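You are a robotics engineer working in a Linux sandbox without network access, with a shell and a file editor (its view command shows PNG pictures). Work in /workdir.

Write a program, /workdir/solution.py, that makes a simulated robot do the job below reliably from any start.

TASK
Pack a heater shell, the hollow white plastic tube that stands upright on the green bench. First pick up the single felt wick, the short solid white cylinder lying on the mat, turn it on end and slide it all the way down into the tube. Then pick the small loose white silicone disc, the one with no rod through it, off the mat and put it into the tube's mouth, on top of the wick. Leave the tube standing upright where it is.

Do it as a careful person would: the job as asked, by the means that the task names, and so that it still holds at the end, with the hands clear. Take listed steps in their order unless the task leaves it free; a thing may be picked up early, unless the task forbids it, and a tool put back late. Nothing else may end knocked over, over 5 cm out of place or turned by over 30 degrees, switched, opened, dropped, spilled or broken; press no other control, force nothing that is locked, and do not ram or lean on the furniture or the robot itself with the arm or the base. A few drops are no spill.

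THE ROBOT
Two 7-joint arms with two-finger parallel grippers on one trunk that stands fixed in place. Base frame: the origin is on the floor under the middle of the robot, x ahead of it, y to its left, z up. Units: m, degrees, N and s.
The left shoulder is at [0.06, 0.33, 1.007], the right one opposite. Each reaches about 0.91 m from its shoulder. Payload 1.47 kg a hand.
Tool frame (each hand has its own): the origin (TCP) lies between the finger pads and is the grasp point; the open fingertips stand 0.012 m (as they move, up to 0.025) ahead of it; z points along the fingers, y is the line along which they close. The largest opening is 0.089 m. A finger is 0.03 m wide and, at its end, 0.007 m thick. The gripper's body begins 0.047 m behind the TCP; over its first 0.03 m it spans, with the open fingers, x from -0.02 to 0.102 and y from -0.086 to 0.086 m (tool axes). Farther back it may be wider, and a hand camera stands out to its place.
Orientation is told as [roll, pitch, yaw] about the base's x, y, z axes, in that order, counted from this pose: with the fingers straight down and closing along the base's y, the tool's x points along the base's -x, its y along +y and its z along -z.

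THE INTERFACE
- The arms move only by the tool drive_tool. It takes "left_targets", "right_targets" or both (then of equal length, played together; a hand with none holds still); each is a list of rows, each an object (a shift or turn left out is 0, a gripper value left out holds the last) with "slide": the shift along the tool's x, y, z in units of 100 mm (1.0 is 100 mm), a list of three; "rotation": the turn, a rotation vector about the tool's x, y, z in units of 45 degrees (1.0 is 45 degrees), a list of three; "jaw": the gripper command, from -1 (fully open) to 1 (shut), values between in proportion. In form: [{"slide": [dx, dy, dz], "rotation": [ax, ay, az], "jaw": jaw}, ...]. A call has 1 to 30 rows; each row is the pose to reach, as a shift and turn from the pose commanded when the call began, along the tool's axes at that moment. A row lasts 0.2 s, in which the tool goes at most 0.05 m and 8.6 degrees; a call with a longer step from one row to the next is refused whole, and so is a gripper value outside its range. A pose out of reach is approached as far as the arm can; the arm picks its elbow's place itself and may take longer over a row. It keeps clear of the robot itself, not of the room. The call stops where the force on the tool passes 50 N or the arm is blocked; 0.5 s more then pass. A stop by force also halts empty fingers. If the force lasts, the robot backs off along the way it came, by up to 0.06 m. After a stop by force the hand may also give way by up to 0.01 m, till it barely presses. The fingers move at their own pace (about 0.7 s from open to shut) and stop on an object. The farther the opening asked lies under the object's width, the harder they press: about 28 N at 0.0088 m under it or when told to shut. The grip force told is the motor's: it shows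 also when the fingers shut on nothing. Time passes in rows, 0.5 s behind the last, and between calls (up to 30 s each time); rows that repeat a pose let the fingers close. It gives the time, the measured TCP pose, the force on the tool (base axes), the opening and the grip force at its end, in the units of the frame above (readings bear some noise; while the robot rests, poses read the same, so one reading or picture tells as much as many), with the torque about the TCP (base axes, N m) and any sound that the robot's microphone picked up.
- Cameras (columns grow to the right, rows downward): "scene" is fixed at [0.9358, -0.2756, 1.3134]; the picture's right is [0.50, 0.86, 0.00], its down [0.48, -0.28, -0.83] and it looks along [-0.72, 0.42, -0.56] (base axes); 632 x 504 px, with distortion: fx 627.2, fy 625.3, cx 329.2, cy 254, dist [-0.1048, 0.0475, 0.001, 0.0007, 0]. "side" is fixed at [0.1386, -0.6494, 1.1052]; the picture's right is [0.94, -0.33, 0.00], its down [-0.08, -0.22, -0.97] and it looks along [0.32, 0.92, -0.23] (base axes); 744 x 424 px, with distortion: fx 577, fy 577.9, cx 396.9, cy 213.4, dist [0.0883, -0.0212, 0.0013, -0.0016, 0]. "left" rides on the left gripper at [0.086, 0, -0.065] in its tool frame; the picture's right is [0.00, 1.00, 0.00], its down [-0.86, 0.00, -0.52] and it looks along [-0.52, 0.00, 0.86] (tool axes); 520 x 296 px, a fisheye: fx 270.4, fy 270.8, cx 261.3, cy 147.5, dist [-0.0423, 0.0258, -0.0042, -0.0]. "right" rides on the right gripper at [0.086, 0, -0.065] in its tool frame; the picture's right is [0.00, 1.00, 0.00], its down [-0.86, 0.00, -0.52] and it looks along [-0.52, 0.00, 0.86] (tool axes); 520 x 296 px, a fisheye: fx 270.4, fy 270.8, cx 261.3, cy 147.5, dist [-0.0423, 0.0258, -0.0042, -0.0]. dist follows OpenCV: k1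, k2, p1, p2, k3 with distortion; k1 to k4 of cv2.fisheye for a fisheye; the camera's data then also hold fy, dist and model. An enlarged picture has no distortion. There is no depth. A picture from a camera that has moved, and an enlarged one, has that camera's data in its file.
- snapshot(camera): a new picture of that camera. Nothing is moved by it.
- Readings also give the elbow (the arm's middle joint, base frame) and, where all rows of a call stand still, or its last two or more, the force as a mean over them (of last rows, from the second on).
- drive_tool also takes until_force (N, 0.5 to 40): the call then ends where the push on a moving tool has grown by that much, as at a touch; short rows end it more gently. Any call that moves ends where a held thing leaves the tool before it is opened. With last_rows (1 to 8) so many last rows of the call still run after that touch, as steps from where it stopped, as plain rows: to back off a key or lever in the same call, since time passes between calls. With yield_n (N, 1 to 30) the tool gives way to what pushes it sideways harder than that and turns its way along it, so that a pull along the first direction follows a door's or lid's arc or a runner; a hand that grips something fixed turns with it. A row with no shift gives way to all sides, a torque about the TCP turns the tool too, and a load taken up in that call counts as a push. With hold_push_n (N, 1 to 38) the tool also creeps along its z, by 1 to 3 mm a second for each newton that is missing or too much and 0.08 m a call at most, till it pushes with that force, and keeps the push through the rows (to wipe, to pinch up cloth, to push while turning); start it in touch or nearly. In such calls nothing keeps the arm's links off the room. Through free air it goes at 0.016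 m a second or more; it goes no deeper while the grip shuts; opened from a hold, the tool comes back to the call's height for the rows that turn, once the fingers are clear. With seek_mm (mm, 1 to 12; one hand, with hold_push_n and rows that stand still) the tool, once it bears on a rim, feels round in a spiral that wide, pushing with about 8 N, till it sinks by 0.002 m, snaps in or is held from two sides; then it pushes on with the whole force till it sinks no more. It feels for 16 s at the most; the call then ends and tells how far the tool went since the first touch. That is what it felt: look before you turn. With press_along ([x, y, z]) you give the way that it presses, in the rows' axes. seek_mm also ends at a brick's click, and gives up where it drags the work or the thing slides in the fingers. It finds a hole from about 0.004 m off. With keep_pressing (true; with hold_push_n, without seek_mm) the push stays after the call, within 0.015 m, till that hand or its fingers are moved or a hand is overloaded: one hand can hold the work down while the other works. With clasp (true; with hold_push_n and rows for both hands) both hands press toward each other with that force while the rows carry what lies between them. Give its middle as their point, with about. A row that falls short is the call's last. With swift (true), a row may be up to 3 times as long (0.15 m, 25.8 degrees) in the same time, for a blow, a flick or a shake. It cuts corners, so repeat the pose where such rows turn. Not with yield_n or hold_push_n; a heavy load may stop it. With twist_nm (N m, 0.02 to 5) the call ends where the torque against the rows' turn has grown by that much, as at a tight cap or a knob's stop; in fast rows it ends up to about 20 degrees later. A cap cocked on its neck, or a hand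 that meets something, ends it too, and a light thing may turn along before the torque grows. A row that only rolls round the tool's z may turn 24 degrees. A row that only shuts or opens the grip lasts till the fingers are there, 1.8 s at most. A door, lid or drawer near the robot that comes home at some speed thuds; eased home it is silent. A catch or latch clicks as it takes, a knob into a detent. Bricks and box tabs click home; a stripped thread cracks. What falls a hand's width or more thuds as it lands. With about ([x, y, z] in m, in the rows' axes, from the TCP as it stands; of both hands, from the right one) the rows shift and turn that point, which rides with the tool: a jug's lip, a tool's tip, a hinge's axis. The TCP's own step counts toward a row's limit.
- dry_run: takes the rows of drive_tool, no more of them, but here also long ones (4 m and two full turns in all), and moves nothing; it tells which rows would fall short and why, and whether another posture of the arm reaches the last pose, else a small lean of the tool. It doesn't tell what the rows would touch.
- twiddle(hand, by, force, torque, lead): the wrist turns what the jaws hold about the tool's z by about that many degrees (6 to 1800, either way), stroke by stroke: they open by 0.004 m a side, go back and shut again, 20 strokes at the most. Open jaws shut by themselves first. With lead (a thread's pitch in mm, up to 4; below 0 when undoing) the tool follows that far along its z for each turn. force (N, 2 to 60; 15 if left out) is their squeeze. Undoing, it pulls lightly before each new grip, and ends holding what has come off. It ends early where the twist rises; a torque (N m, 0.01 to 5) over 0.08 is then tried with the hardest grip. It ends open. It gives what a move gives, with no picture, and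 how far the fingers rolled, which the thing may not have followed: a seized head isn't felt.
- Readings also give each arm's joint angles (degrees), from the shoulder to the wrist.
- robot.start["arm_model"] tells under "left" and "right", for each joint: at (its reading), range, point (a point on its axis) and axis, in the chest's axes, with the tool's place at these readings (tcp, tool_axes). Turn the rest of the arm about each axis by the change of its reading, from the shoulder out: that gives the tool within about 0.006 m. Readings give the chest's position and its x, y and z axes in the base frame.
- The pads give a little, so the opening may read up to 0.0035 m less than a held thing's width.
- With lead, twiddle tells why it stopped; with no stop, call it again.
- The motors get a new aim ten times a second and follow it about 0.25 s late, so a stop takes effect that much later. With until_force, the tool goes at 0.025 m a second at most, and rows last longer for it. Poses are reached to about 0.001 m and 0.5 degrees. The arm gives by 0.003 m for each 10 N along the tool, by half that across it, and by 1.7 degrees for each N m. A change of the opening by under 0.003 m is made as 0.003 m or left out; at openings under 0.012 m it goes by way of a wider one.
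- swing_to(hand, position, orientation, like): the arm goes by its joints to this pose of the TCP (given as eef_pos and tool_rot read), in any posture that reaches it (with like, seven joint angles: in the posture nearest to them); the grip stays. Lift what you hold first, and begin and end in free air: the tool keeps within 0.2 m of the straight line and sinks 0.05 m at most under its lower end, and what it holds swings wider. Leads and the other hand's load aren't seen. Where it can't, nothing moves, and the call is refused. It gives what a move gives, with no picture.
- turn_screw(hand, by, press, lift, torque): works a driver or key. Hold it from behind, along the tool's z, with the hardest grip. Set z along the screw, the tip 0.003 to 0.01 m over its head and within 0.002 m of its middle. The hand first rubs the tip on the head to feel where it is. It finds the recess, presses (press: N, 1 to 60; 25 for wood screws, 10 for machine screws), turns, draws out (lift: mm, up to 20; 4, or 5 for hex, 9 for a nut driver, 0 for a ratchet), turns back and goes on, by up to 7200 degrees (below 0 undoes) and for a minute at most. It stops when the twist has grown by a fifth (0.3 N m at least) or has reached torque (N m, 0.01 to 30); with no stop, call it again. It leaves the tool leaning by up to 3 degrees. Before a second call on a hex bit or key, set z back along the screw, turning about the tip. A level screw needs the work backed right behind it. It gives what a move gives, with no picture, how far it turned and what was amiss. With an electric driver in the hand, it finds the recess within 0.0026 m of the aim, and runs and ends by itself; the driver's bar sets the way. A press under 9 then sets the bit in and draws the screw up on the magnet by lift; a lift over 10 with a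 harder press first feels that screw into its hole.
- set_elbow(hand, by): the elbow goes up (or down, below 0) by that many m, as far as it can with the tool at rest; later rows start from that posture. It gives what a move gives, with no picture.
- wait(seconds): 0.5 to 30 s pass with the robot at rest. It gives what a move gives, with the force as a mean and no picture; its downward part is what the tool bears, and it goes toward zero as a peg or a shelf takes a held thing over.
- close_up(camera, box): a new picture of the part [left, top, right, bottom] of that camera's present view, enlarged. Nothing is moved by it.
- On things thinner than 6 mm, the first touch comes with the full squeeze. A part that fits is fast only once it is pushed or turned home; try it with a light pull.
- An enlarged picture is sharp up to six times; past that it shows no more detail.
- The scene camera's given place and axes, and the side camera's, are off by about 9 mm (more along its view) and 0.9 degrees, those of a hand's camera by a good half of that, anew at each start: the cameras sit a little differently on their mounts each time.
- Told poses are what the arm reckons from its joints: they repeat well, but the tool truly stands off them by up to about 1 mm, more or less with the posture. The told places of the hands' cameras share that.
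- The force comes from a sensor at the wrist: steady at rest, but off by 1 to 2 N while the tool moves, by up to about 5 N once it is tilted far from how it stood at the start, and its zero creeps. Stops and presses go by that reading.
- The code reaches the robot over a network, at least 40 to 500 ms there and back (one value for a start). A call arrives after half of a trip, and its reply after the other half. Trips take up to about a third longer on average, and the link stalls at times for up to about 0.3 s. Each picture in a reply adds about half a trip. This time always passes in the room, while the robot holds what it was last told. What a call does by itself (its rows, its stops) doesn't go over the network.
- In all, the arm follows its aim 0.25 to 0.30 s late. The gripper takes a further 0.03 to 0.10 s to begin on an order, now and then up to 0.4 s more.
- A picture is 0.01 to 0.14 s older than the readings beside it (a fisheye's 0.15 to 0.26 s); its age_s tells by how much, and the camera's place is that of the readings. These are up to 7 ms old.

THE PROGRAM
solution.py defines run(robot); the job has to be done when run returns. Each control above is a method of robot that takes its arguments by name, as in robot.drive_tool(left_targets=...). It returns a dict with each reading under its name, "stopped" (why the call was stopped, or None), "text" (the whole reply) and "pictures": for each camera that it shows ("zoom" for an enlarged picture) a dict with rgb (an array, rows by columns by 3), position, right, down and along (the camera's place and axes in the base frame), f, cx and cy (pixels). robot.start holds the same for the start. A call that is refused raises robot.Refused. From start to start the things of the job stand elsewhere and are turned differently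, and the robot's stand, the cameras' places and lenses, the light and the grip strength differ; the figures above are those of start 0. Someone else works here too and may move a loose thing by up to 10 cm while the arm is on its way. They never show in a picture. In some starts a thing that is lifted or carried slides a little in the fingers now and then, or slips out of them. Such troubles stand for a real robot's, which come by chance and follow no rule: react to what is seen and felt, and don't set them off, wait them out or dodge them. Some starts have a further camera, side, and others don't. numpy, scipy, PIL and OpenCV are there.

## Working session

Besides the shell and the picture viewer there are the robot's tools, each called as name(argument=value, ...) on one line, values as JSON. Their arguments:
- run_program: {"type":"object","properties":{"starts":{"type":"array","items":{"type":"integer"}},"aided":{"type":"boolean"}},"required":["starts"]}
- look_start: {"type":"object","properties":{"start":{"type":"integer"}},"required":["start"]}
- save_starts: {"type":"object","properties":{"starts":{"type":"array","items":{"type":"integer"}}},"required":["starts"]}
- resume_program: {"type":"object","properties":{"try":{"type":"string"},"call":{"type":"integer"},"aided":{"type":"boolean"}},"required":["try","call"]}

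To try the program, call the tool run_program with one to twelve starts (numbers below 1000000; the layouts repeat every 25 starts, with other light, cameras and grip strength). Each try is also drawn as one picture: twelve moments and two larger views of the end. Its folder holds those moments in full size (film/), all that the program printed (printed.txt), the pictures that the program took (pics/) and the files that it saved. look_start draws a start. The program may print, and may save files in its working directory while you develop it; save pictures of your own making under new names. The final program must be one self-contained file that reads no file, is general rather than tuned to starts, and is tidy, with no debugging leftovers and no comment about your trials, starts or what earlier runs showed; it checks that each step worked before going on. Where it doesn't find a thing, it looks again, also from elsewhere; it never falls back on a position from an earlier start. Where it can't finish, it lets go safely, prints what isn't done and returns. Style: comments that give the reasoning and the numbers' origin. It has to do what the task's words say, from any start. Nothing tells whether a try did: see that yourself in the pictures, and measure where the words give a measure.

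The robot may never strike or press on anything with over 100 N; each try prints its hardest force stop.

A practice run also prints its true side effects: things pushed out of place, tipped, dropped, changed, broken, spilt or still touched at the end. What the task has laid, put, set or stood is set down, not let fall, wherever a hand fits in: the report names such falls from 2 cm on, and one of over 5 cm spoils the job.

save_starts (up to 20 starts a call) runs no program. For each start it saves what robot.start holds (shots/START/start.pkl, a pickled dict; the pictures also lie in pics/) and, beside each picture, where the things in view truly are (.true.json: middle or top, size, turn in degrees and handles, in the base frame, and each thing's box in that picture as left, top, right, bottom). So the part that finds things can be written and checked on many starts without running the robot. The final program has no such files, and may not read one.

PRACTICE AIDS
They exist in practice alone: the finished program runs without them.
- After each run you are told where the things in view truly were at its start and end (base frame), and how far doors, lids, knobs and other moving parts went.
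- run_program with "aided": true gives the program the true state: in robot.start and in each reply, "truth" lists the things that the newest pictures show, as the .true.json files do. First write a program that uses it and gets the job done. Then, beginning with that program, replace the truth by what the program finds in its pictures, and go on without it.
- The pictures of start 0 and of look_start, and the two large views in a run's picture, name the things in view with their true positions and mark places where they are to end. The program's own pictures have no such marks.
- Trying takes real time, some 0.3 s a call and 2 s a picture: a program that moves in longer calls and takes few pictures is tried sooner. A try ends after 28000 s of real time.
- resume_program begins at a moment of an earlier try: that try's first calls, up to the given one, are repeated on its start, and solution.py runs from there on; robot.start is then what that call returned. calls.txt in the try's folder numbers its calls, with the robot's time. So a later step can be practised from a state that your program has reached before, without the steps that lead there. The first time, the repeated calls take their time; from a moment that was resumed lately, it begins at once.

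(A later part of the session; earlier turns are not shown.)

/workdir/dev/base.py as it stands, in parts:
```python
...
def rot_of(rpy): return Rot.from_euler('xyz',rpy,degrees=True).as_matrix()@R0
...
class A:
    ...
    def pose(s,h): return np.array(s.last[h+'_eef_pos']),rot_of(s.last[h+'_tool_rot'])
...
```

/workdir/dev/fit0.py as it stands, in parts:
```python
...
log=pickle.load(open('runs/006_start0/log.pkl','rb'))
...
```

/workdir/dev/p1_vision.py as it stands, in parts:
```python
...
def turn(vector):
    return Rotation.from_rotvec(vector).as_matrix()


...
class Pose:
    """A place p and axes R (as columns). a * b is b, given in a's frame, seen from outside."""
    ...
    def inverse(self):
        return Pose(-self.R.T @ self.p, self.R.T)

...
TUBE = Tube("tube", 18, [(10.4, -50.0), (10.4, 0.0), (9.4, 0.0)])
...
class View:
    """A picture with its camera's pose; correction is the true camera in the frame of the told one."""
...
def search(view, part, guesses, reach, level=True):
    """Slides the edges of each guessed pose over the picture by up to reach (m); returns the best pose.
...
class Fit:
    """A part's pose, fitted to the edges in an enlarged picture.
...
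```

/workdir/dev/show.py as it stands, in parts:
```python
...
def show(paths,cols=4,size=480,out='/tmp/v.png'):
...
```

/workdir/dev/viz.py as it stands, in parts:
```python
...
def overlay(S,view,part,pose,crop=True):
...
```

View /tmp/v.png

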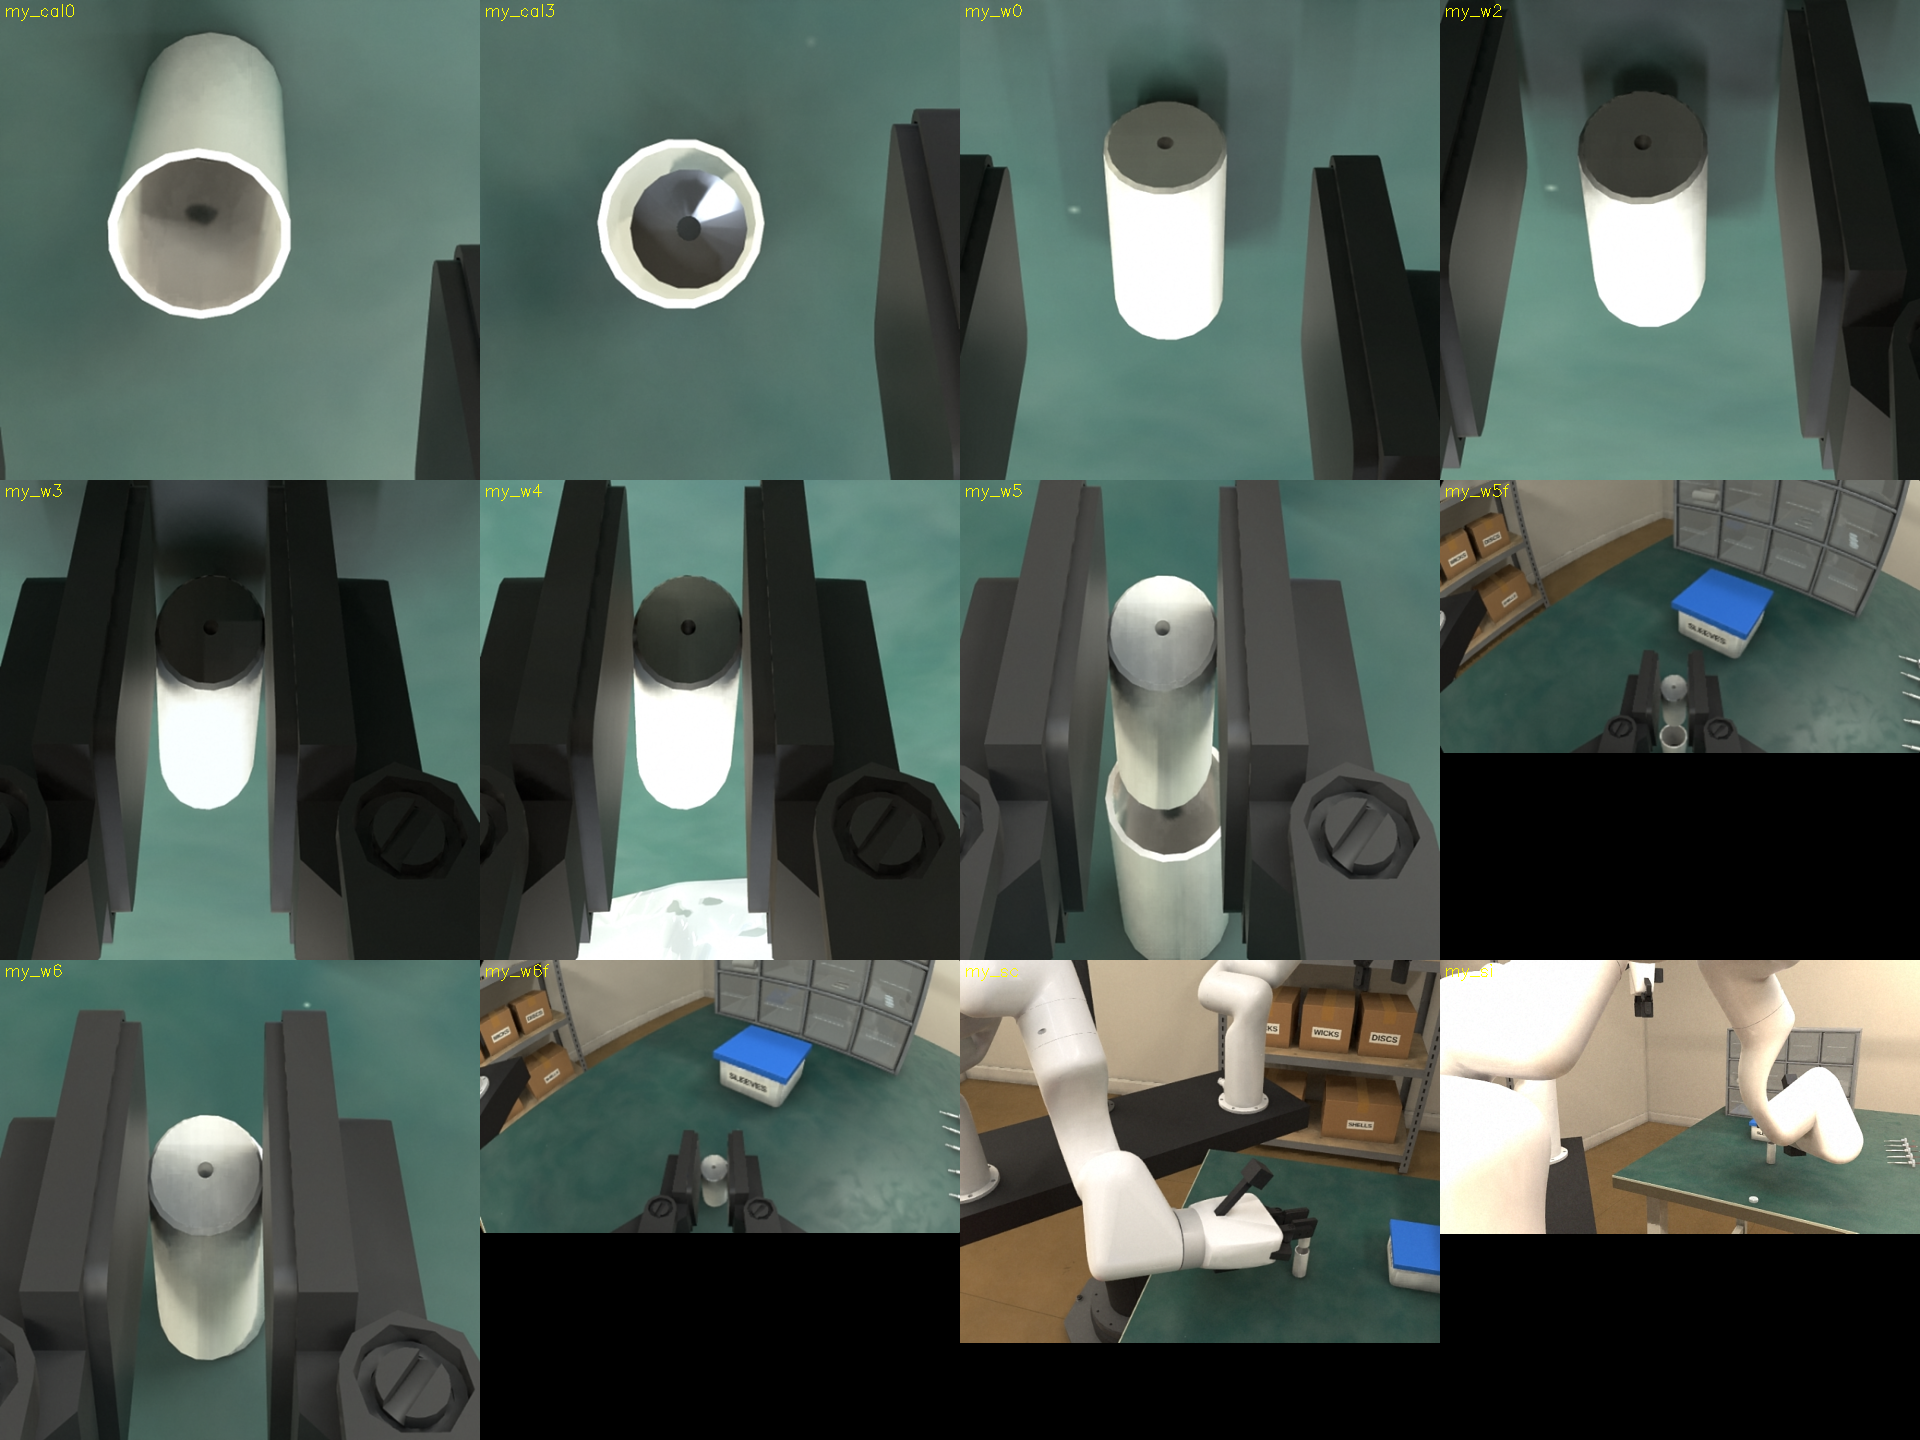

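```bash
cd /workdir; python3 dev/fit0.py; python3 - <<'E'
import pickle,sys,numpy as np
sys.path.insert(0,'dev'); from base import *
for r in ('004','005','006'):
  try: log=pickle.load(open(f'runs/{r}_start0/log.pkl','rb'))
  except Exception as e: print(e); continue
  for tag,pic,st in log:
    if tag in('sc','si'): continue
    print(r,tag,(rot_of(st['right_tool_rot']).T@(np.array(pic['position'])-st['right_eef_pos'])*1000).round(2),st['right_width'],pic['position'],[k for k in pic if k not in('rgb','position','right','down','along')])
st=pickle.load(open('shots/0/start.pkl','rb'))
print(st.keys()); print(st['arm_model']['right'])
for s in range(0,25,3):
    st=pickle.load(open(f'shots/{s}/start.pkl','rb')); print(s,st['left_eef_pos'],st['left_tool_rot'],st['right_eef_pos'],st['right_tool_rot'],st['chest position'],{c:(round(p['f']),p['rgb'].shape) for c,p in st['pictures'].items()})
E
```

```text
cal0 [575.76  86.78 795.44] -45.1 0.547 [-0.46  0.25] 0.053 60.0
cal1 [578.51  89.1  795.35] -45.0 0.558 [0.02 0.53] 0.083 57.7
cal2 [575.69  83.22 795.68] -45.0 0.544 [-0.58 -0.12] 0.056 60.0
cal3 [575.87  85.28 795.35] -45.0 0.548 [0.61 3.4 ] 0.075 60.0
cal4 [577.29  87.8  795.74] -45.0 0.551 [-0.59  0.08] 0.032 60.0
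cal5 [575.73  86.25 796.1 ] -45.0 0.573 [-0.64  0.49] 0.056 60.0
cal6 [576.66  87.37 795.39] -45.0 0.534 [-0.45  0.11] 0.027 60.0
[ 4.56  0.18 -5.64] [ 0.51 -0.36 -0.19] [579.44  84.94 798.9 ] 9.915206147702884
[[-0.05  0.01 -0.21]
 [ 0.    0.21 -0.31]
 [ 0.05 -0.08  0.02]
 [-0.01  0.09 -0.06]
 [-0.11 -0.08  0.35]
 [ 0.11 -0.06  0.02]
 [ 0.01 -0.08  0.19]]
[0.86171992 0.66416992 0.72041876 4.0762173  4.88457499 6.37095585
 0.14610674 0.14832518 0.3987754  5.07981111]
[ 0.06 -0.15] [ 86.1  -0.  -63.9] [[0.0008, 1.0, -0.0019], [-0.517, 0.002, 0.856]]
[-0.07 -0.28] [ 86.   -0.1 -64.2] [[0.0011, 1.0, 0.0], [-0.517, 0.0005, 0.856]]
[0.23 0.03] [ 86.1   0.1 -63.9] [[0.0003, 1.0, -0.0006], [-0.5181, 0.0007, 0.8553]]
[ 3.66 -1.14] [ 85.9   0.1 -64.4] [[0.0005, 1.0, 0.0007], [-0.5175, -0.0004, 0.8558]]
[-0.16  0.04] [ 85.7  -0.1 -64.7] [[0.0016, 1.0, -0.0012], [-0.5168, 0.0017, 0.856]]
[0.3  0.01] [ 86.1   0.3 -64.1] [[-0.0002, 1.0001, -0.0011], [-0.5169, 0.0008, 0.856]]
[-0.1  -0.15] [ 85.9   0.  -64.2] [[0.0006, 1.0, -0.0018], [-0.5171, 0.0018, 0.8559]]
004 w1 [-38.5  398.73 225.97] 0.0889 [0.3883 0.0489 0.8733] ['f', 'cx', 'cy', 'fy', 'dist', 'model', 'age_s']
004 w1z [-38.5  398.73 225.87] 0.0889 [0.3883 0.0489 0.8734] ['f', 'cx', 'cy', 'age_s']
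004 d1 [-17.19 284.27 229.23] 0.0889 [ 0.3672 -0.0657  0.8702] ['f', 'cx', 'cy', 'fy', 'dist', 'model', 'age_s']
004 d1z [-17.19 284.27 229.23] 0.0889 [ 0.3672 -0.0657  0.8702] ['f', 'cx', 'cy', 'age_s']
004 s [ 212.01 -299.34   -5.25] 0.0889 [ 0.1386 -0.6494  1.1052] ['f', 'cx', 'cy', 'fy', 'dist', 'model', 'age_s']
004 sz [ 212.01 -299.34   -5.25] 0.0889 [ 0.1386 -0.6494  1.1052] ['f', 'cx', 'cy', 'age_s']
[Errno 2] No such file or directory: 'runs/005_start0/log.pkl'
006 cal0 [ 8.612e+01 -2.000e-02 -6.394e+01] 0.0398 [0.6314 0.1186 0.9374] ['f', 'cx', 'cy', 'age_s']
006 cal1 [ 86.03  -0.11 -64.17] 0.0398 [0.638  0.0694 0.939 ] ['f', 'cx', 'cy', 'age_s']
006 cal2 [ 86.14   0.13 -63.87] 0.0398 [0.5854 0.1448 0.938 ] ['f', 'cx', 'cy', 'age_s']
006 cal3 [ 85.87   0.14 -64.4 ] 0.0398 [0.5798 0.0829 0.9638] ['f', 'cx', 'cy', 'age_s']
006 cal4 [ 8.566e+01 -6.000e-02 -6.471e+01] 0.0398 [0.5778 0.0829 0.9644] ['f', 'cx', 'cy', 'age_s']
006 cal5 [ 86.12   0.29 -64.15] 0.0398 [0.6284 0.1205 0.978 ] ['f', 'cx', 'cy', 'age_s']
006 cal6 [ 85.91   0.   -64.17] 0.0398 [0.6047 0.1026 0.9401] ['f', 'cx', 'cy', 'age_s']
006 w0 [ 86.31  -0.14 -63.99] 0.0335 [0.3847 0.1392 0.8542] ['f', 'cx', 'cy', 'age_s']
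006 w1 [ 86.38   0.21 -64.01] 0.0335 [0.3845 0.1395 0.8364] ['f', 'cx', 'cy', 'age_s']
006 w2 [ 86.36  -0.2  -64.18] 0.0335 [0.3853 0.1396 0.8259] ['f', 'cx', 'cy', 'age_s']
006 w3 [ 86.36  -0.2  -64.18] 0.0148 [0.3853 0.1396 0.8259] ['f', 'cx', 'cy', 'age_s']
006 w4 [ 86.13  -0.12 -64.16] 0.0148 [0.3838 0.1387 0.9448] ['f', 'cx', 'cy', 'age_s']
006 w5f [ 86.1   -0.41 -64.16] 0.0148 [0.5678 0.0195 0.9786] ['f', 'cx', 'cy', 'fy', 'dist', 'model', 'age_s']
006 w5 [ 8.581e+01  8.000e-02 -6.482e+01] 0.0148 [0.5687 0.0196 0.9537] ['f', 'cx', 'cy', 'age_s']
006 w6 [ 85.52   0.24 -64.85] 0.0148 [ 0.5634 -0.0109  0.9528] ['f', 'cx', 'cy', 'age_s']
006 w6f [ 85.51   0.26 -64.95] 0.0148 [ 0.5634 -0.011   0.9528] ['f', 'cx', 'cy', 'fy', 'dist', 'model', 'age_s']
dict_keys(['stopped', 'text', 'time', 'left_eef_pos', 'left_tool_rot', 'left_contact_force', 'left_wrist_torque', 'left_width', 'left_finger_force', 'left_joint angles', 'left_elbow', 'right_eef_pos', 'right_tool_rot', 'right_contact_force', 'right_wrist_torque', 'right_width', 'right_finger_force', 'right_joint angles', 'right_elbow', 'chest position', 'chest axes', 'pictures', 'arm_model'])
{'at': [54.54, -18.28, -15.91, 113.59, -5.05, 84.06, -140.11], 'range': [[-175.0, 175.0], [-116.0, 118.0], [-175.0, 175.0], [-3.0, 181.0], [-175.0, 175.0], [-95.0, 178.0], [-175.0, 175.0]], 'point': [[0.06, -0.33, 0.0], [0.06, -0.33, 0.0], [0.0067, -0.4049, 0.2782], [0.0462, -0.3742, 0.294], [0.3179, -0.1556, 0.3354], [0.3179, -0.1556, 0.3354], [0.3763, -0.107, 0.2384]], 'axis': [[0.0, 0.0, 1.0], [-0.8146, 0.5801, 0.0], [-0.182, -0.2556, 0.9495], [-0.6324, 0.7699, 0.086], [0.7629, 0.6382, -0.1034], [-0.6418, 0.7669, -0.0016], [0.0011, -0.0012, -1.0]], 'slides': [False, False, False, False, False, False, False], 'tcp': [0.3765, -0.1071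, 0.0886], 'tool_axes': [[-1.0, -0.0006, -0.0011], [-0.0006, 1.0, -0.0012], [0.0011, -0.0012, -1.0]]}
0 [0.423, 0.1882, 1.0417] [0.0, -0.1, 0.1] [0.3766, -0.1069, 1.0956] [-0.1, -0.1, 0.1] [0.0002, -0.0, 1.007] {'scene': (627, (504, 632, 3)), 'right': (270, (296, 520, 3)), 'left': (270, (296, 520, 3)), 'side': (577, (424, 744, 3))}
3 [0.4084, 0.216, 1.0839] [0.1, 0.1, 0.0] [0.3554, -0.1646, 1.0934] [0.1, 0.0, 0.0] [0.0002, 0.0001, 1.0067] {'scene': (494, (504, 632, 3)), 'right': (270, (296, 520, 3)), 'left': (270, (296, 520, 3)), 'side': (577, (424, 744, 3))}
6 [0.4754, 0.221, 1.0775] [-0.1, -0.1, 0.0] [0.3795, -0.097, 1.0673] [0.0, 0.0, 0.0] [-0.0, -0.0001, 1.007] {'scene': (627, (504, 632, 3)), 'right': (270, (296, 520, 3)), 'left': (270, (296, 520, 3)), 'side': (577, (424, 744, 3))}
9 [0.4458, 0.1244, 1.0557] [0.0, 0.0, 0.0] [0.3488, -0.1781, 1.1127] [0.0, 0.0, 0.0] [-0.0001, 0.0001, 1.0071] {'scene': (513, (504, 632, 3)), 'right': (270, (296, 520, 3)), 'left': (270, (296, 520, 3)), 'side': (577, (424, 744, 3))}
12 [0.3962, 0.2397, 1.0958] [0.0, 0.0, 0.1] [0.427, -0.179, 1.0294] [0.0, -0.1, 0.1] [0.0001, -0.0001, 1.0072] {'scene': (573, (504, 632, 3)), 'right': (270, (296, 520, 3)), 'left': (270, (296, 520, 3)), 'side': (577, (424, 744, 3))}
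15 [0.4413, 0.2389, 1.0605] [-0.1, -0.1, 0.0] [0.4133, -0.2084, 1.0533] [0.0, 0.1, 0.0] [-0.0, -0.0, 1.0069] {'scene': (627, (504, 632, 3)), 'right': (270, (296, 520, 3)), 'left': (270, (296, 520, 3)), 'side': (562, (424, 744, 3))}
18 [0.4495, 0.11, 1.0472] [0.0, 0.1, 0.1] [0.4535, -0.2892, 1.0419] [0.0, 0.0, 0.0] [-0.0002, 0.0001, 1.0071] {'scene': (550, (504, 632, 3)), 'right': (270, (296, 520, 3)), 'left': (270, (296, 520, 3)), 'side': (490, (424, 744, 3))}
21 [0.4315, 0.1667, 1.0239] [0.0, 0.0, 0.0] [0.4468, -0.2411, 1.0182] [-0.2, -0.1, 0.0] [0.0001, -0.0, 1.0071] {'scene': (611, (504, 632, 3)), 'right': (270, (296, 520, 3)), 'left': (270, (296, 520, 3)), 'side': (577, (424, 744, 3))}
24 [0.5078, 0.2291, 1.0535] [-0.1, -0.1, 0.0] [0.4501, -0.1079, 1.0144] [0.0, 0.0, 0.0] [-0.0001, -0.0001, 1.0071] {'scene': (627, (504, 632, 3)), 'right': (270, (296, 520, 3)), 'left': (270, (296, 520, 3)), 'side': (486, (424, 744, 3))}
```

```bash
cd /workdir; cat > /tmp/b.py <<'E'
import sys,pickle; sys.path.insert(0,'dev')
import p1_vision as S; from p1_vision import *; from viz import *; from base import rot_of
log=pickle.load(open('runs/006_start0/log.pkl','rb'))
for s in range(0,25,3):
    st=pickle.load(open(f'shots/{s}/start.pkl','rb'))
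    print([ (rot_of(st[h+'_tool_rot']).T@(np.array(st['pictures'][h]['position'])-st[h+'_eef_pos'])*1000).round(2) for h in('left','right')])
obs=[];ims=[]
import time
for tag,pic,st in log:
    if not tag.startswith('cal'): continue
    v=View(pic); t=time.time()
    g=search(v,TUBE,[Pose([0.58,0.085,0.796])],0.012)
    f=Fit(v,TUBE,g,doubt=(0.01,)*3,lean_doubt=2)
    print(tag,(f.pose.p*1000).round(2),(f.pose.axis*57.3).round(2),round(f.support,2),round(f.swell,2),round(time.time()-t,2))
    obs.append((v,f,st)); ims.append((tag,overlay(S,v,TUBE,f.pose)))
show(ims,4,400)
M=np.c_[[0,1,0],[-0.856,0,-0.517],[-0.517,0,0.856]]
for mode in(0,1):
  def told(v,st):
    if mode==0: return v.told
    Rt=v.told.R@M.T
    return Pose(st['right_eef_pos']+Rt@[0.086,0,-0.065],v.told.R)
  def f(y):
    out=[];C=Pose(y[:3],turn(y[3:6]))
    for v,fit,st in obs:
        out.append(((told(v,st)*C*(v.pose.inverse()*fit.pose)).p-y[6:9])/0.0002)
    return np.r_[np.concatenate(out),y[:3]/0.005,y[3:6]/0.01]
  y=least_squares(f,np.r_[np.zeros(6),0.58,0.085,0.8],x_scale=1e-3).x
  print(mode,np.round(y[:3]*1000,2),np.degrees(y[3:6]).round(2),np.round(y[6:9]*1000,2)); print((f(y)[:-6].reshape(-1,3)*0.2).round(2).T)
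E
python3 /tmp/b.py
```

```text
[array([ 86.49,  -0.45, -64.85]), array([ 86.39,  -0.36, -64.15])]
[array([ 86.71,  -0.29, -65.05]), array([ 86.5 ,  -0.29, -63.8 ])]
[array([ 86.99,  -0.31, -64.85]), array([ 86.2,  -0.1, -63.8])]
[array([ 87.1,   0.2, -64.8]), array([ 86.3,   0. , -64.1])]
[array([ 8.74e+01,  5.00e-02, -6.50e+01]), array([ 8.639e+01, -5.000e-02, -6.405e+01])]
[array([ 86.89,  -0.61, -65.05]), array([ 86.51,  -0.1 , -63.95])]
[array([ 86.62,  -0.85, -65.15]), array([ 86.4,  -0.2, -64. ])]
[array([ 85.7,  -0.2, -64.8]), array([ 86.19,  -0.32, -64.25])]
[array([ 85.49,   0.39, -64.85]), array([ 86.3,   0.2, -64. ])]
cal0 [575.07  86.39 793.68] [ 0.68  0.67 57.29] 1.0 0.46 0.12
cal1 [577.84  89.34 793.73] [ 0.89 -0.12 57.29] 0.97 0.57 0.09
cal2 [575.58  82.49 793.98] [-4.000e-02  9.900e-01  5.729e+01] 0.98 0.42 0.09
cal3 [575.79  85.32 793.59] [ 0.62  0.51 57.29] 1.0 0.46 0.08
cal4 [577.28  87.85 794.02] [ 0.08  0.4  57.3 ] 1.0 0.48 0.08
cal5 [575.16  85.89 794.13] [ 0.61  0.66 57.29] 1.0 0.55 0.09
cal6 [576.36  87.22 793.85] [ 0.39  0.5  57.3 ] 1.0 0.39 0.09
0 [ 4.63  0.49 -5.68] [ 0.59 -0.37 -0.15] [579.41  84.87 799.03]
[[-0.1  -0.03  0.09  0.01 -0.14  0.17 -0.01]
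 [-0.01  0.26 -0.12  0.07 -0.09 -0.01 -0.08]
 [-0.37 -0.32 -0.1   0.03  0.44  0.08  0.23]]
1 [ 4.35 -0.29 -5.99] [ 0.4  -0.19 -0.05] [579.42  84.83 800.12]
[[-0.12  0.    0.08  0.03 -0.01  0.06 -0.04]
 [ 0.01  0.07 -0.03 -0.02  0.01 -0.02 -0.02]
 [-0.2  -0.34  0.05 -0.09  0.26  0.05  0.27]]
```

View /tmp/v.png

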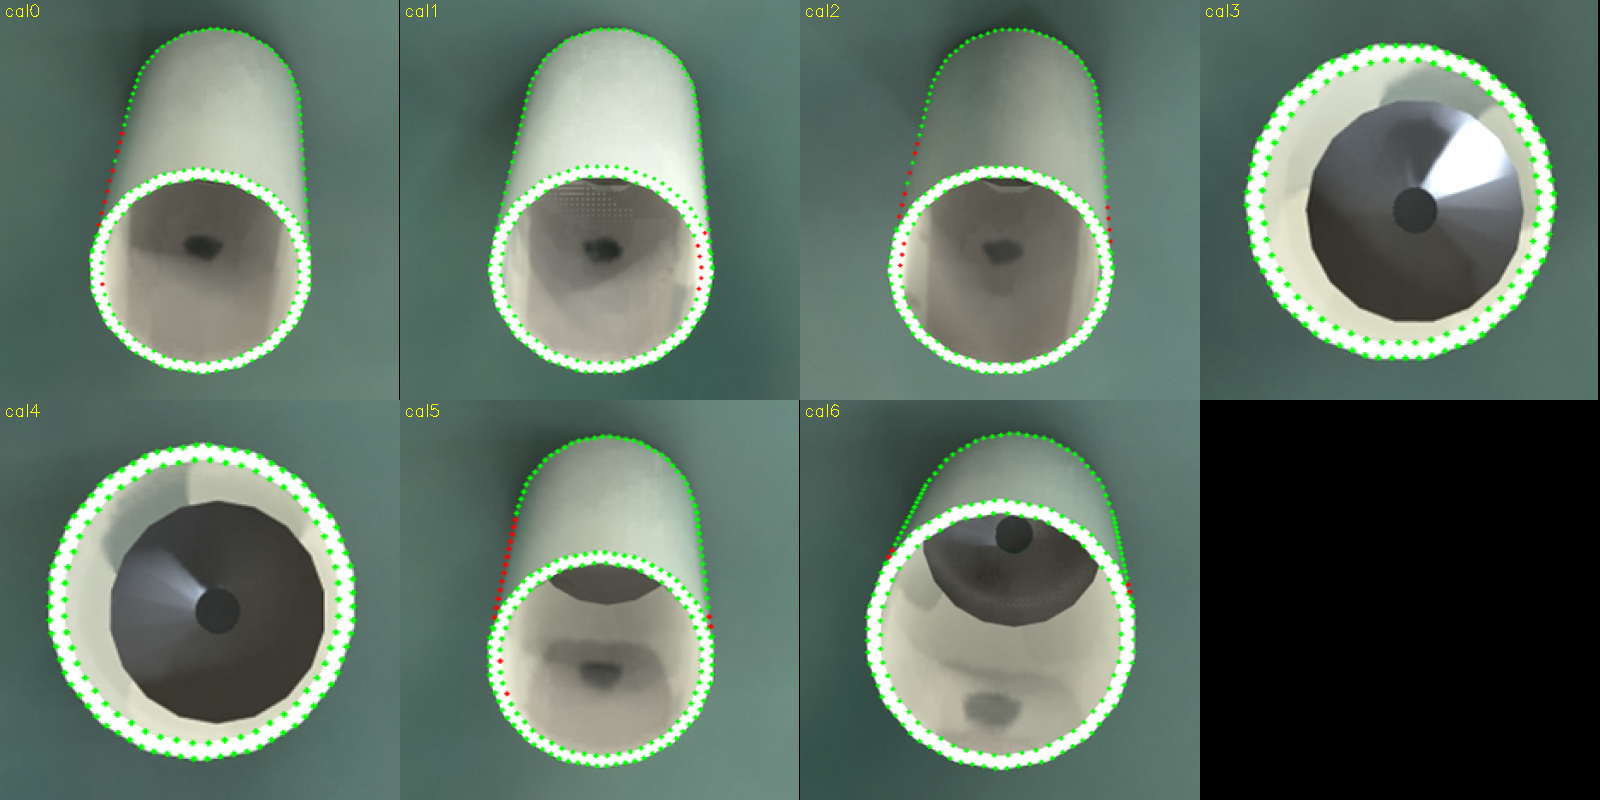

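```bash
cd /workdir; sed -i 's/for mode in(0,1):/for mode in(1,2):/; s/    Rt=v.told.R@M.T/    Rt=v.told.R@M.T if mode==1 else rot_of(st["right_tool_rot"])/; s/v.told.R)$/Rt@M)/' /tmp/b.py; python3 /tmp/b.py | tail -8; grep -n "close_up\|snapshot" runs/006_start0/calls.txt | head -3; ls runs/006_start0
```

```text
1 [ 4.35 -0.29 -6.  ] [ 0.4  -0.19 -0.05] [579.42  84.83 800.12]
[[-0.12  0.    0.08  0.03 -0.01  0.06 -0.04]
 [ 0.01  0.07 -0.03 -0.02  0.01 -0.02 -0.02]
 [-0.2  -0.34  0.05 -0.09  0.26  0.05  0.27]]
2 [ 4.33 -0.22 -5.95] [ 0.43 -0.18 -0.02] [579.39  84.9  800.07]
[[-0.16  0.03  0.08  0.09 -0.02  0.05 -0.06]
 [ 0.03  0.02 -0.04 -0.03  0.04 -0.01 -0.01]
 [-0.2  -0.35  0.05 -0.09  0.26  0.05  0.27]]
42:42 79.8 s close_up
45:45 84.2 s close_up
48:48 90.1 s close_up
calls.txt
film
film.png
log.pkl
my_cal0.png
my_cal1.png
my_cal2.png
my_cal3.png
my_cal4.png
my_cal5.png
my_cal6.png
my_sc.png
my_si.png
my_w0.png
my_w1.png
my_w2.png
my_w3.png
my_w4.png
my_w5.png
my_w5f.png
my_w6.png
my_w6f.png
pics
printed.txt
solution.py
```

```bash
cd /workdir; cat dev/e2.py; echo ----; cat dev/e3.py; echo; cut -c1-220 runs/005_start0/printed.txt | head -120
```

```text
def run(robot):
    a=A(robot)
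    T=np.array([0.58,0.085,0.80]); W=np.array([0.474,0.05,0.758]); D=np.array([0.454,-0.065,0.755])
    h='left'
    a.move('right',[0.35,-0.35,1.1])
    R=rot_of([0,0,0])
    a.move(h,T+[0,0,0.06],R)
    def show(tag): print(tag,a.last[h+'_eef_pos'],a.last[h+'_tool_rot'],a.last['time'],a.last[h+'_contact_force'])
    for k in range(4):
        a.last=robot.wait(seconds=0.5); show('wait')
    def rel(d,n=1,hold=0):
        rows=[{'slide':(R.T@np.array(d)/100*k/n).tolist()} for k in range(1,n+1)]
        rows+=[rows[-1]]*hold
        a.last=robot.drive_tool(left_targets=rows); show(f'rel {d} {n} {hold}')
    for k in range(5): rel([0.3,0,0])
    for k in range(5): rel([-0.3,0,0])
    for k in range(4): rel([0,0.3,0],1,4)
    for k in range(4): rel([0,-0.3,0],1,4)
    for k in range(6): rel([0,0,-2],1,0)
    for k in range(3): rel([0,0,-4],8,3)
    for k in range(3): rel([0,0,0],1,3)
    a.move(h,W+[0,0,0.09],R)
    a.move(h,W+[0,0,0.05],R)
    p=a.snap(h,'w1'); u=project(p,W)[0]
    a.zoom(h,[u[0]-50,u[1]-50,u[0]+50,u[1]+50],'w1z')
    a.move(h,D+[0,0,0.05],R)
    p=a.snap(h,'d1'); u=project(p,D)[0]
    a.zoom(h,[u[0]-40,u[1]-40,u[0]+40,u[1]+40],'d1z')
    P=np.array([0.5,-0.02,0.79])
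    for j in [1.0,0.6,0.4,0.0,-0.5,-1]:
        a.move(h,P,R,jaw=j); a.jaw(h,j)
        a.move(h,P-[0,0,0.035],R,step=0.002,until_force=3)
        a.last=robot.wait(seconds=0.5); print('touch',j,a.last[h+'_width'],a.last[h+'_eef_pos'],a.last[h+'_contact_force'])
        if j==0.6:
            p=a.snap('side','s'); u=project(p,P-[0,0,0.02])[0]; a.zoom('side',[u[0]-60,u[1]-60,u[0]+60,min(423,u[1]+30)],'sz')
    a.move(h,P+[0,0,0.1],R)
----
def run(robot):
    a=A(robot)
    T=np.array([0.58,0.085,0.86])
    h='left'
    a.move('right',[0.35,-0.35,1.1])
    R=rot_of([0,0,0])
    p0,Rc=a.pose(h)
    a.move(h,T,R)
    rng=np.random.default_rng(0)
    cmd=[T.copy()]
    out=[]
    def go(path,**kw):
        rows=[{'slide':(R.T@(np.array(p)-cmd[0])*10).tolist()} for p in path]
        a.last=robot.drive_tool(left_targets=rows,**kw); cmd[0]=np.array(path[-1])
        return err()
    def err(): return np.round((np.array(a.last[h+'_eef_pos'])-cmd[0])*1000,1)
    def wait():
        a.last=robot.wait(seconds=0.5); return err()
    def line(p,q,n): return [p+(q-p)*k/n for k in range(1,n+1)]
    for name,off,n in [('z10 1',[0,0,10],1),('z10 5',[0,0,10],5),('z3 1',[0,0,3],1),('z3 10',[0,0,3],10),('diag 1',[6,6,6],1),('diag 8',[6,6,6],8),('x10',[10,0,0],1),('y10',[0,10,0],1)]:
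        for k in range(5):
            e0=go([T+np.array(off)/1000]); e1=go(line(cmd[0],T,n)); e2=wait()
            print(name,e0,e1,e2,a.last[h+'_tool_rot'],a.last[h+'_joint angles'])
    for k in range(8):
        go([T+rng.normal(size=3)*0.005])
        d=np.array([1,1,1])*0.003
        e1=go([T+d*(-0.7)**i for i in range(10)]+[T]); e2=wait()
        print('dither',e1,e2)
    for k in range(3):
        go([T+[0,0,0.02]])
        print('slow',[go([cmd[0]-[0,0,0.001]]).tolist() for i in range(20)])

move right [ 0.35 -0.35  1.1 ] -> [0.3507, -0.3492, 1.0996] [-0.1, 0.0, 0.1] [42.6, -43.6, -28.8, 125.9, -19.6, 93.8, -160.5] [0.2, 0.0, -0.2] 0.0889 None [] 3.0
move left [0.58  0.085 0.86 ] -> [0.5799, 0.0848, 0.8609] [0.0, 0.1, 0.0] [156.6, -45.3, -117.0, 97.1, -43.8, 66.1, -128.0] [0.1, -0.2, -0.1] 0.0889 None [] 5.5
z10 1 [0.4 0.7 0. ] [-0.3  0.5 -0.5] [-0.2  0.5 -0.3] [0.0, 0.0, 0.0] [156.2, -45.5, -116.7, 97.5, -44.2, 65.8, -127.7]
z10 1 [-0.2  0.2 -0.5] [-0.5 -0.1  0. ] [-0.4  0.1  0.2] [0.0, 0.0, 0.0] [156.7, -44.8, -117.5, 97.5, -43.5, 65.4, -128.1]
z10 1 [-0.2  0.4 -0.2] [-0.3 -0.3 -0.5] [ 0.   0.  -0.3] [0.0, 0.0, 0.0] [156.6, -45.1, -117.2, 97.4, -43.8, 65.6, -127.9]
z10 1 [ 0.   0.3 -0.5] [-0.2 -0.3 -0.1] [-0.2  0.  -0.5] [0.0, 0.0, 0.0] [156.5, -45.4, -116.9, 97.4, -44.1, 65.7, -127.7]
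z10 1 [-0.6  0.3  0.2] [-0.2 -0.5 -0.5] [-0.4  0.  -0.4] [0.0, 0.0, 0.0] [156.7, -44.8, -117.5, 97.5, -43.4, 65.4, -128.0]
z10 5 [-0.3  0.2  0.1] [-0.6  0.1 -0.3] [-0.5  0.2 -0.1] [0.0, 0.0, 0.0] [156.6, -45.0, -117.2, 97.5, -43.7, 65.6, -127.9]
z10 5 [ 0.  -0.1  0.2] [ 0.   0.4 -0.2] [0.  0.3 0.1] [0.0, 0.0, 0.0] [156.4, -45.3, -116.9, 97.4, -44.0, 65.7, -127.8]
z10 5 [ 0.3  0.8 -0.4] [ 0.4  0.2 -0.3] [ 0.3  0.2 -0.1] [0.0, 0.0, 0.0] [157.0, -44.6, -117.9, 97.4, -43.1, 65.2, -128.3]
z10 5 [-0.2  0.2  0.3] [0.1 0.3 0. ] [0.2 0.3 0.2] [0.0, 0.0, 0.0] [156.7, -44.8, -117.6, 97.4, -43.4, 65.4, -128.2]
z10 5 [ 0.   0.6 -0.6] [ 0.   0.1 -0.3] [-0.2  0.2 -0.3] [0.0, 0.0, 0.0] [156.6, -45.1, -117.3, 97.4, -43.7, 65.5, -128.0]
z3 1 [-0.2  0.4  0.3] [-0.3  0.  -0.3] [-0.1  0.1  0. ] [0.0, 0.0, 0.0] [156.5, -45.1, -117.2, 97.5, -43.8, 65.6, -127.9]
z3 1 [-0.4  0.3  0.1] [-0.5  0.  -0.2] [-0.4  0.1  0. ] [0.0, 0.0, 0.0] [156.5, -45.1, -117.1, 97.5, -43.8, 65.6, -127.9]
z3 1 [-0.5  0.4  0.3] [-0.5 -0.1 -0.3] [-0.3  0.  -0.1] [0.0, 0.0, 0.0] [156.4, -45.2, -117.0, 97.5, -43.9, 65.7, -127.8]
z3 1 [-0.2  0.4  0. ] [-0.5  0.  -0.5] [-0.3  0.1 -0.3] [0.0, 0.0, 0.0] [156.4, -45.3, -116.9, 97.5, -44.0, 65.7, -127.8]
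z3 1 [-0.1  0.3 -0.2] [-0.5  0.1 -0.6] [-0.3  0.2 -0.3] [0.0, 0.0, 0.0] [156.4, -45.4, -116.8, 97.4, -44.1, 65.8, -127.7]
z3 10 [-0.4  0.2  0. ] [-0.3  0.1 -0.3] [-0.4  0.1 -0.4] [0.0, 0.0, 0.0] [156.3, -45.4, -116.8, 97.5, -44.2, 65.8, -127.6]
z3 10 [-0.5  0.3 -0.3] [-0.5  0.2  0.4] [-0.5  0.2  0.4] [0.0, 0.0, 0.0] [156.8, -44.6, -117.6, 97.5, -43.2, 65.3, -128.2]
z3 10 [-0.5  0.1 -0.6] [-0.5  0.1 -0.6] [-0.5  0.  -0.5] [0.0, 0.0, 0.0] [156.8, -44.8, -117.6, 97.6, -43.4, 65.3, -128.1]
z3 10 [-0.5  0.1 -0.5] [-0.6  0.2 -0.5] [-0.6  0.2 -0.3] [0.0, 0.0, 0.0] [156.7, -44.8, -117.5, 97.6, -43.5, 65.3, -128.0]
z3 10 [ 0.1 -0.5  0.1] [ 0.1 -0.3 -0.7] [ 0.1 -0.3 -0.6] [0.0, 0.0, 0.0] [156.8, -45.0, -117.5, 97.4, -43.6, 65.4, -128.0]
diag 1 [-0.3  0.2  0.4] [-0.1  0.8  0. ] [-0.2  0.6  0.1] [0.0, 0.0, 0.0] [156.5, -45.0, -117.2, 97.5, -43.7, 65.6, -128.0]
diag 1 [-0.2  0.1 -0.1] [-0.6  0.1  0.1] [-0.5  0.1  0.2] [0.0, 0.0, 0.0] [156.4, -45.2, -117.0, 97.5, -43.9, 65.7, -127.8]
diag 1 [-0.1  0.2 -0.2] [0.  0.3 0.1] [-0.1  0.2  0.3] [0.0, 0.0, 0.1] [156.3, -45.4, -116.8, 97.4, -44.1, 65.8, -127.7]
diag 1 [-0.6 -0.2  0.2] [ 0.2  0.5 -0.1] [-0.2  0.   0. ] [0.0, 0.0, 0.0] [156.8, -44.7, -117.7, 97.5, -43.2, 65.3, -128.2]
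diag 1 [-0.3 -0.1  0.2] [-0.1  0.6 -0.1] [-0.3  0.3  0. ] [0.0, 0.0, 0.0] [156.7, -44.8, -117.5, 97.5, -43.4, 65.4, -128.1]
diag 8 [-0.2  0.5  0.1] [ 0.   0.6 -0.2] [ 0.1  0.7 -0.1] [0.0, 0.0, 0.0] [156.6, -45.1, -117.2, 97.4, -43.7, 65.6, -128.0]
diag 8 [ 0.   0.3 -0.1] [-0.2 -0.2  0.4] [-0.2 -0.2  0.3] [0.0, 0.0, 0.0] [156.5, -45.2, -117.0, 97.4, -43.9, 65.7, -127.8]
diag 8 [-0.2 -0.   0.5] [-0.6  0.  -0.1] [-0.6 -0.1 -0.1] [0.0, 0.0, 0.0] [156.3, -45.4, -116.7, 97.5, -44.2, 65.8, -127.6]
diag 8 [ 0.1 -0.   0.2] [-0.2  0.3  0.3] [-0.2  0.3  0.3] [0.0, 0.0, 0.0] [156.7, -44.8, -117.4, 97.5, -43.4, 65.5, -128.1]
diag 8 [-0.2  0.3 -0.4] [ 0.1  0.1 -0.5] [ 0.1  0.1 -0.3] [0.0, 0.0, 0.0] [156.6, -45.1, -117.3, 97.4, -43.7, 65.6, -127.9]
x10 [-0.6  0.  -0.3] [ 0.   0.3 -0.7] [ 0.   0.1 -0.9] [0.0, 0.0, 0.0] [156.5, -45.3, -117.0, 97.4, -44.1, 65.7, -127.8]
x10 [-0.6  0.6 -0.7] [-0.4  0.  -0.6] [-0.5 -0.2 -0.7] [0.0, 0.0, 0.0] [156.8, -44.7, -117.8, 97.6, -43.2, 65.2, -128.2]
x10 [-0.5  0.3 -0.8] [-0.5 -0.1 -0.5] [-0.1  0.2 -0.3] [0.0, 0.0, 0.0] [156.7, -44.9, -117.5, 97.5, -43.5, 65.4, -128.0]
x10 [-0.6  0.  -0.4] [ 0.   0.1 -0.7] [-0.6  0.7 -0.4] [0.0, 0.0, 0.0] [156.4, -45.1, -117.1, 97.6, -43.8, 65.5, -127.9]
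x10 [ 0.1  0.6 -0.5] [-0.2  0.5 -0.7] [-0.3  0.3 -0.7] [0.0, 0.0, 0.0] [156.3, -45.4, -116.9, 97.5, -44.1, 65.7, -127.7]
y10 [-0.6 -0.4 -0.8] [ 0.   0.7 -0.7] [-0.2  0.3 -0.6] [0.0, 0.0, 0.1] [156.8, -44.8, -117.6, 97.5, -43.4, 65.3, -128.1]
y10 [-0.5 -0.1 -0.8] [-0.2  0.1 -0.4] [-0.4 -0.1 -0.3] [0.0, 0.0, 0.1] [156.6, -45.0, -117.3, 97.5, -43.7, 65.5, -127.9]
y10 [-0.2 -0.4 -0.4] [-0.3  0.7 -0.2] [-0.6  0.2  0. ] [0.0, 0.0, 0.0] [156.4, -45.2, -117.0, 97.5, -43.9, 65.6, -127.8]
y10 [-0.3 -0.3 -0.2] [ 0.2  0.9 -0.4] [-0.2  0.6 -0.2] [0.0, 0.0, 0.1] [156.2, -45.4, -116.7, 97.5, -44.2, 65.8, -127.7]
y10 [-0.8  0.4 -0.3] [-0.4  0.5 -0.1] [-0.6  0.1  0. ] [0.0, 0.0, 0.0] [156.7, -44.8, -117.5, 97.6, -43.4, 65.3, -128.1]
dither [ 0.   0.1 -0.1] [ 0.   0.1 -0.1]
dither [ 0.   0.2 -0.3] [ 0.   0.2 -0.3]
dither [ 0.   0.  -0.1] [ 0.   0.  -0.1]
dither [-0.3  0.4 -0.2] [-0.3  0.4 -0.2]
dither [ 0.2 -0.3 -0.1] [ 0.2 -0.2 -0.1]
dither [ 0.1  0.1 -0.5] [ 0.1  0.1 -0.5]
dither [-0.4  0.2 -0.6] [-0.4  0.2 -0.6]
dither [-0.2  0.2 -0.5] [-0.2  0.2 -0.5]
slow [[-0.3, 0.0, -0.6], [-0.3, 0.1, -0.2], [-0.3, 0.1, -0.3], [-0.4, -0.1, -0.3], [-0.3, 0.2, -0.2], [-0.6, 0.2, -0.6], [-0.5, 0.1, -0.3], [-0.7, 0.1, -0.4], [-0.5, 0.1, -0.2], [-0.4, 0.1, -0.3], [-0.4, 0.1, -0.3], [-0.
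slow [[-0.1, 0.3, -0.7], [-0.2, 0.4, -0.6], [-0.2, 0.3, 0.4], [-0.1, 0.6, -0.5], [-0.1, 0.4, -0.5], [-0.3, 0.4, -0.8], [0.1, 0.2, -0.6], [0.0, 0.2, 0.3], [-0.1, 0.5, -0.5], [-0.1, 0.3, -0.5], [-0.1, 0.4, -0.3], [0.0, 0.6
slow [[-0.2, 0.3, -0.4], [-0.5, 0.4, -0.1], [-0.5, 0.5, -0.2], [-0.5, 0.3, -0.2], [-0.4, 0.4, -0.1], [-0.5, 0.5, -0.2], [-0.7, 0.5, -0.4], [-0.7, 0.5, -0.2], [-0.4, 0.4, -0.4], [-0.5, 0.4, -0.3], [-0.7, 0.5, -0.5], [0.0,
```

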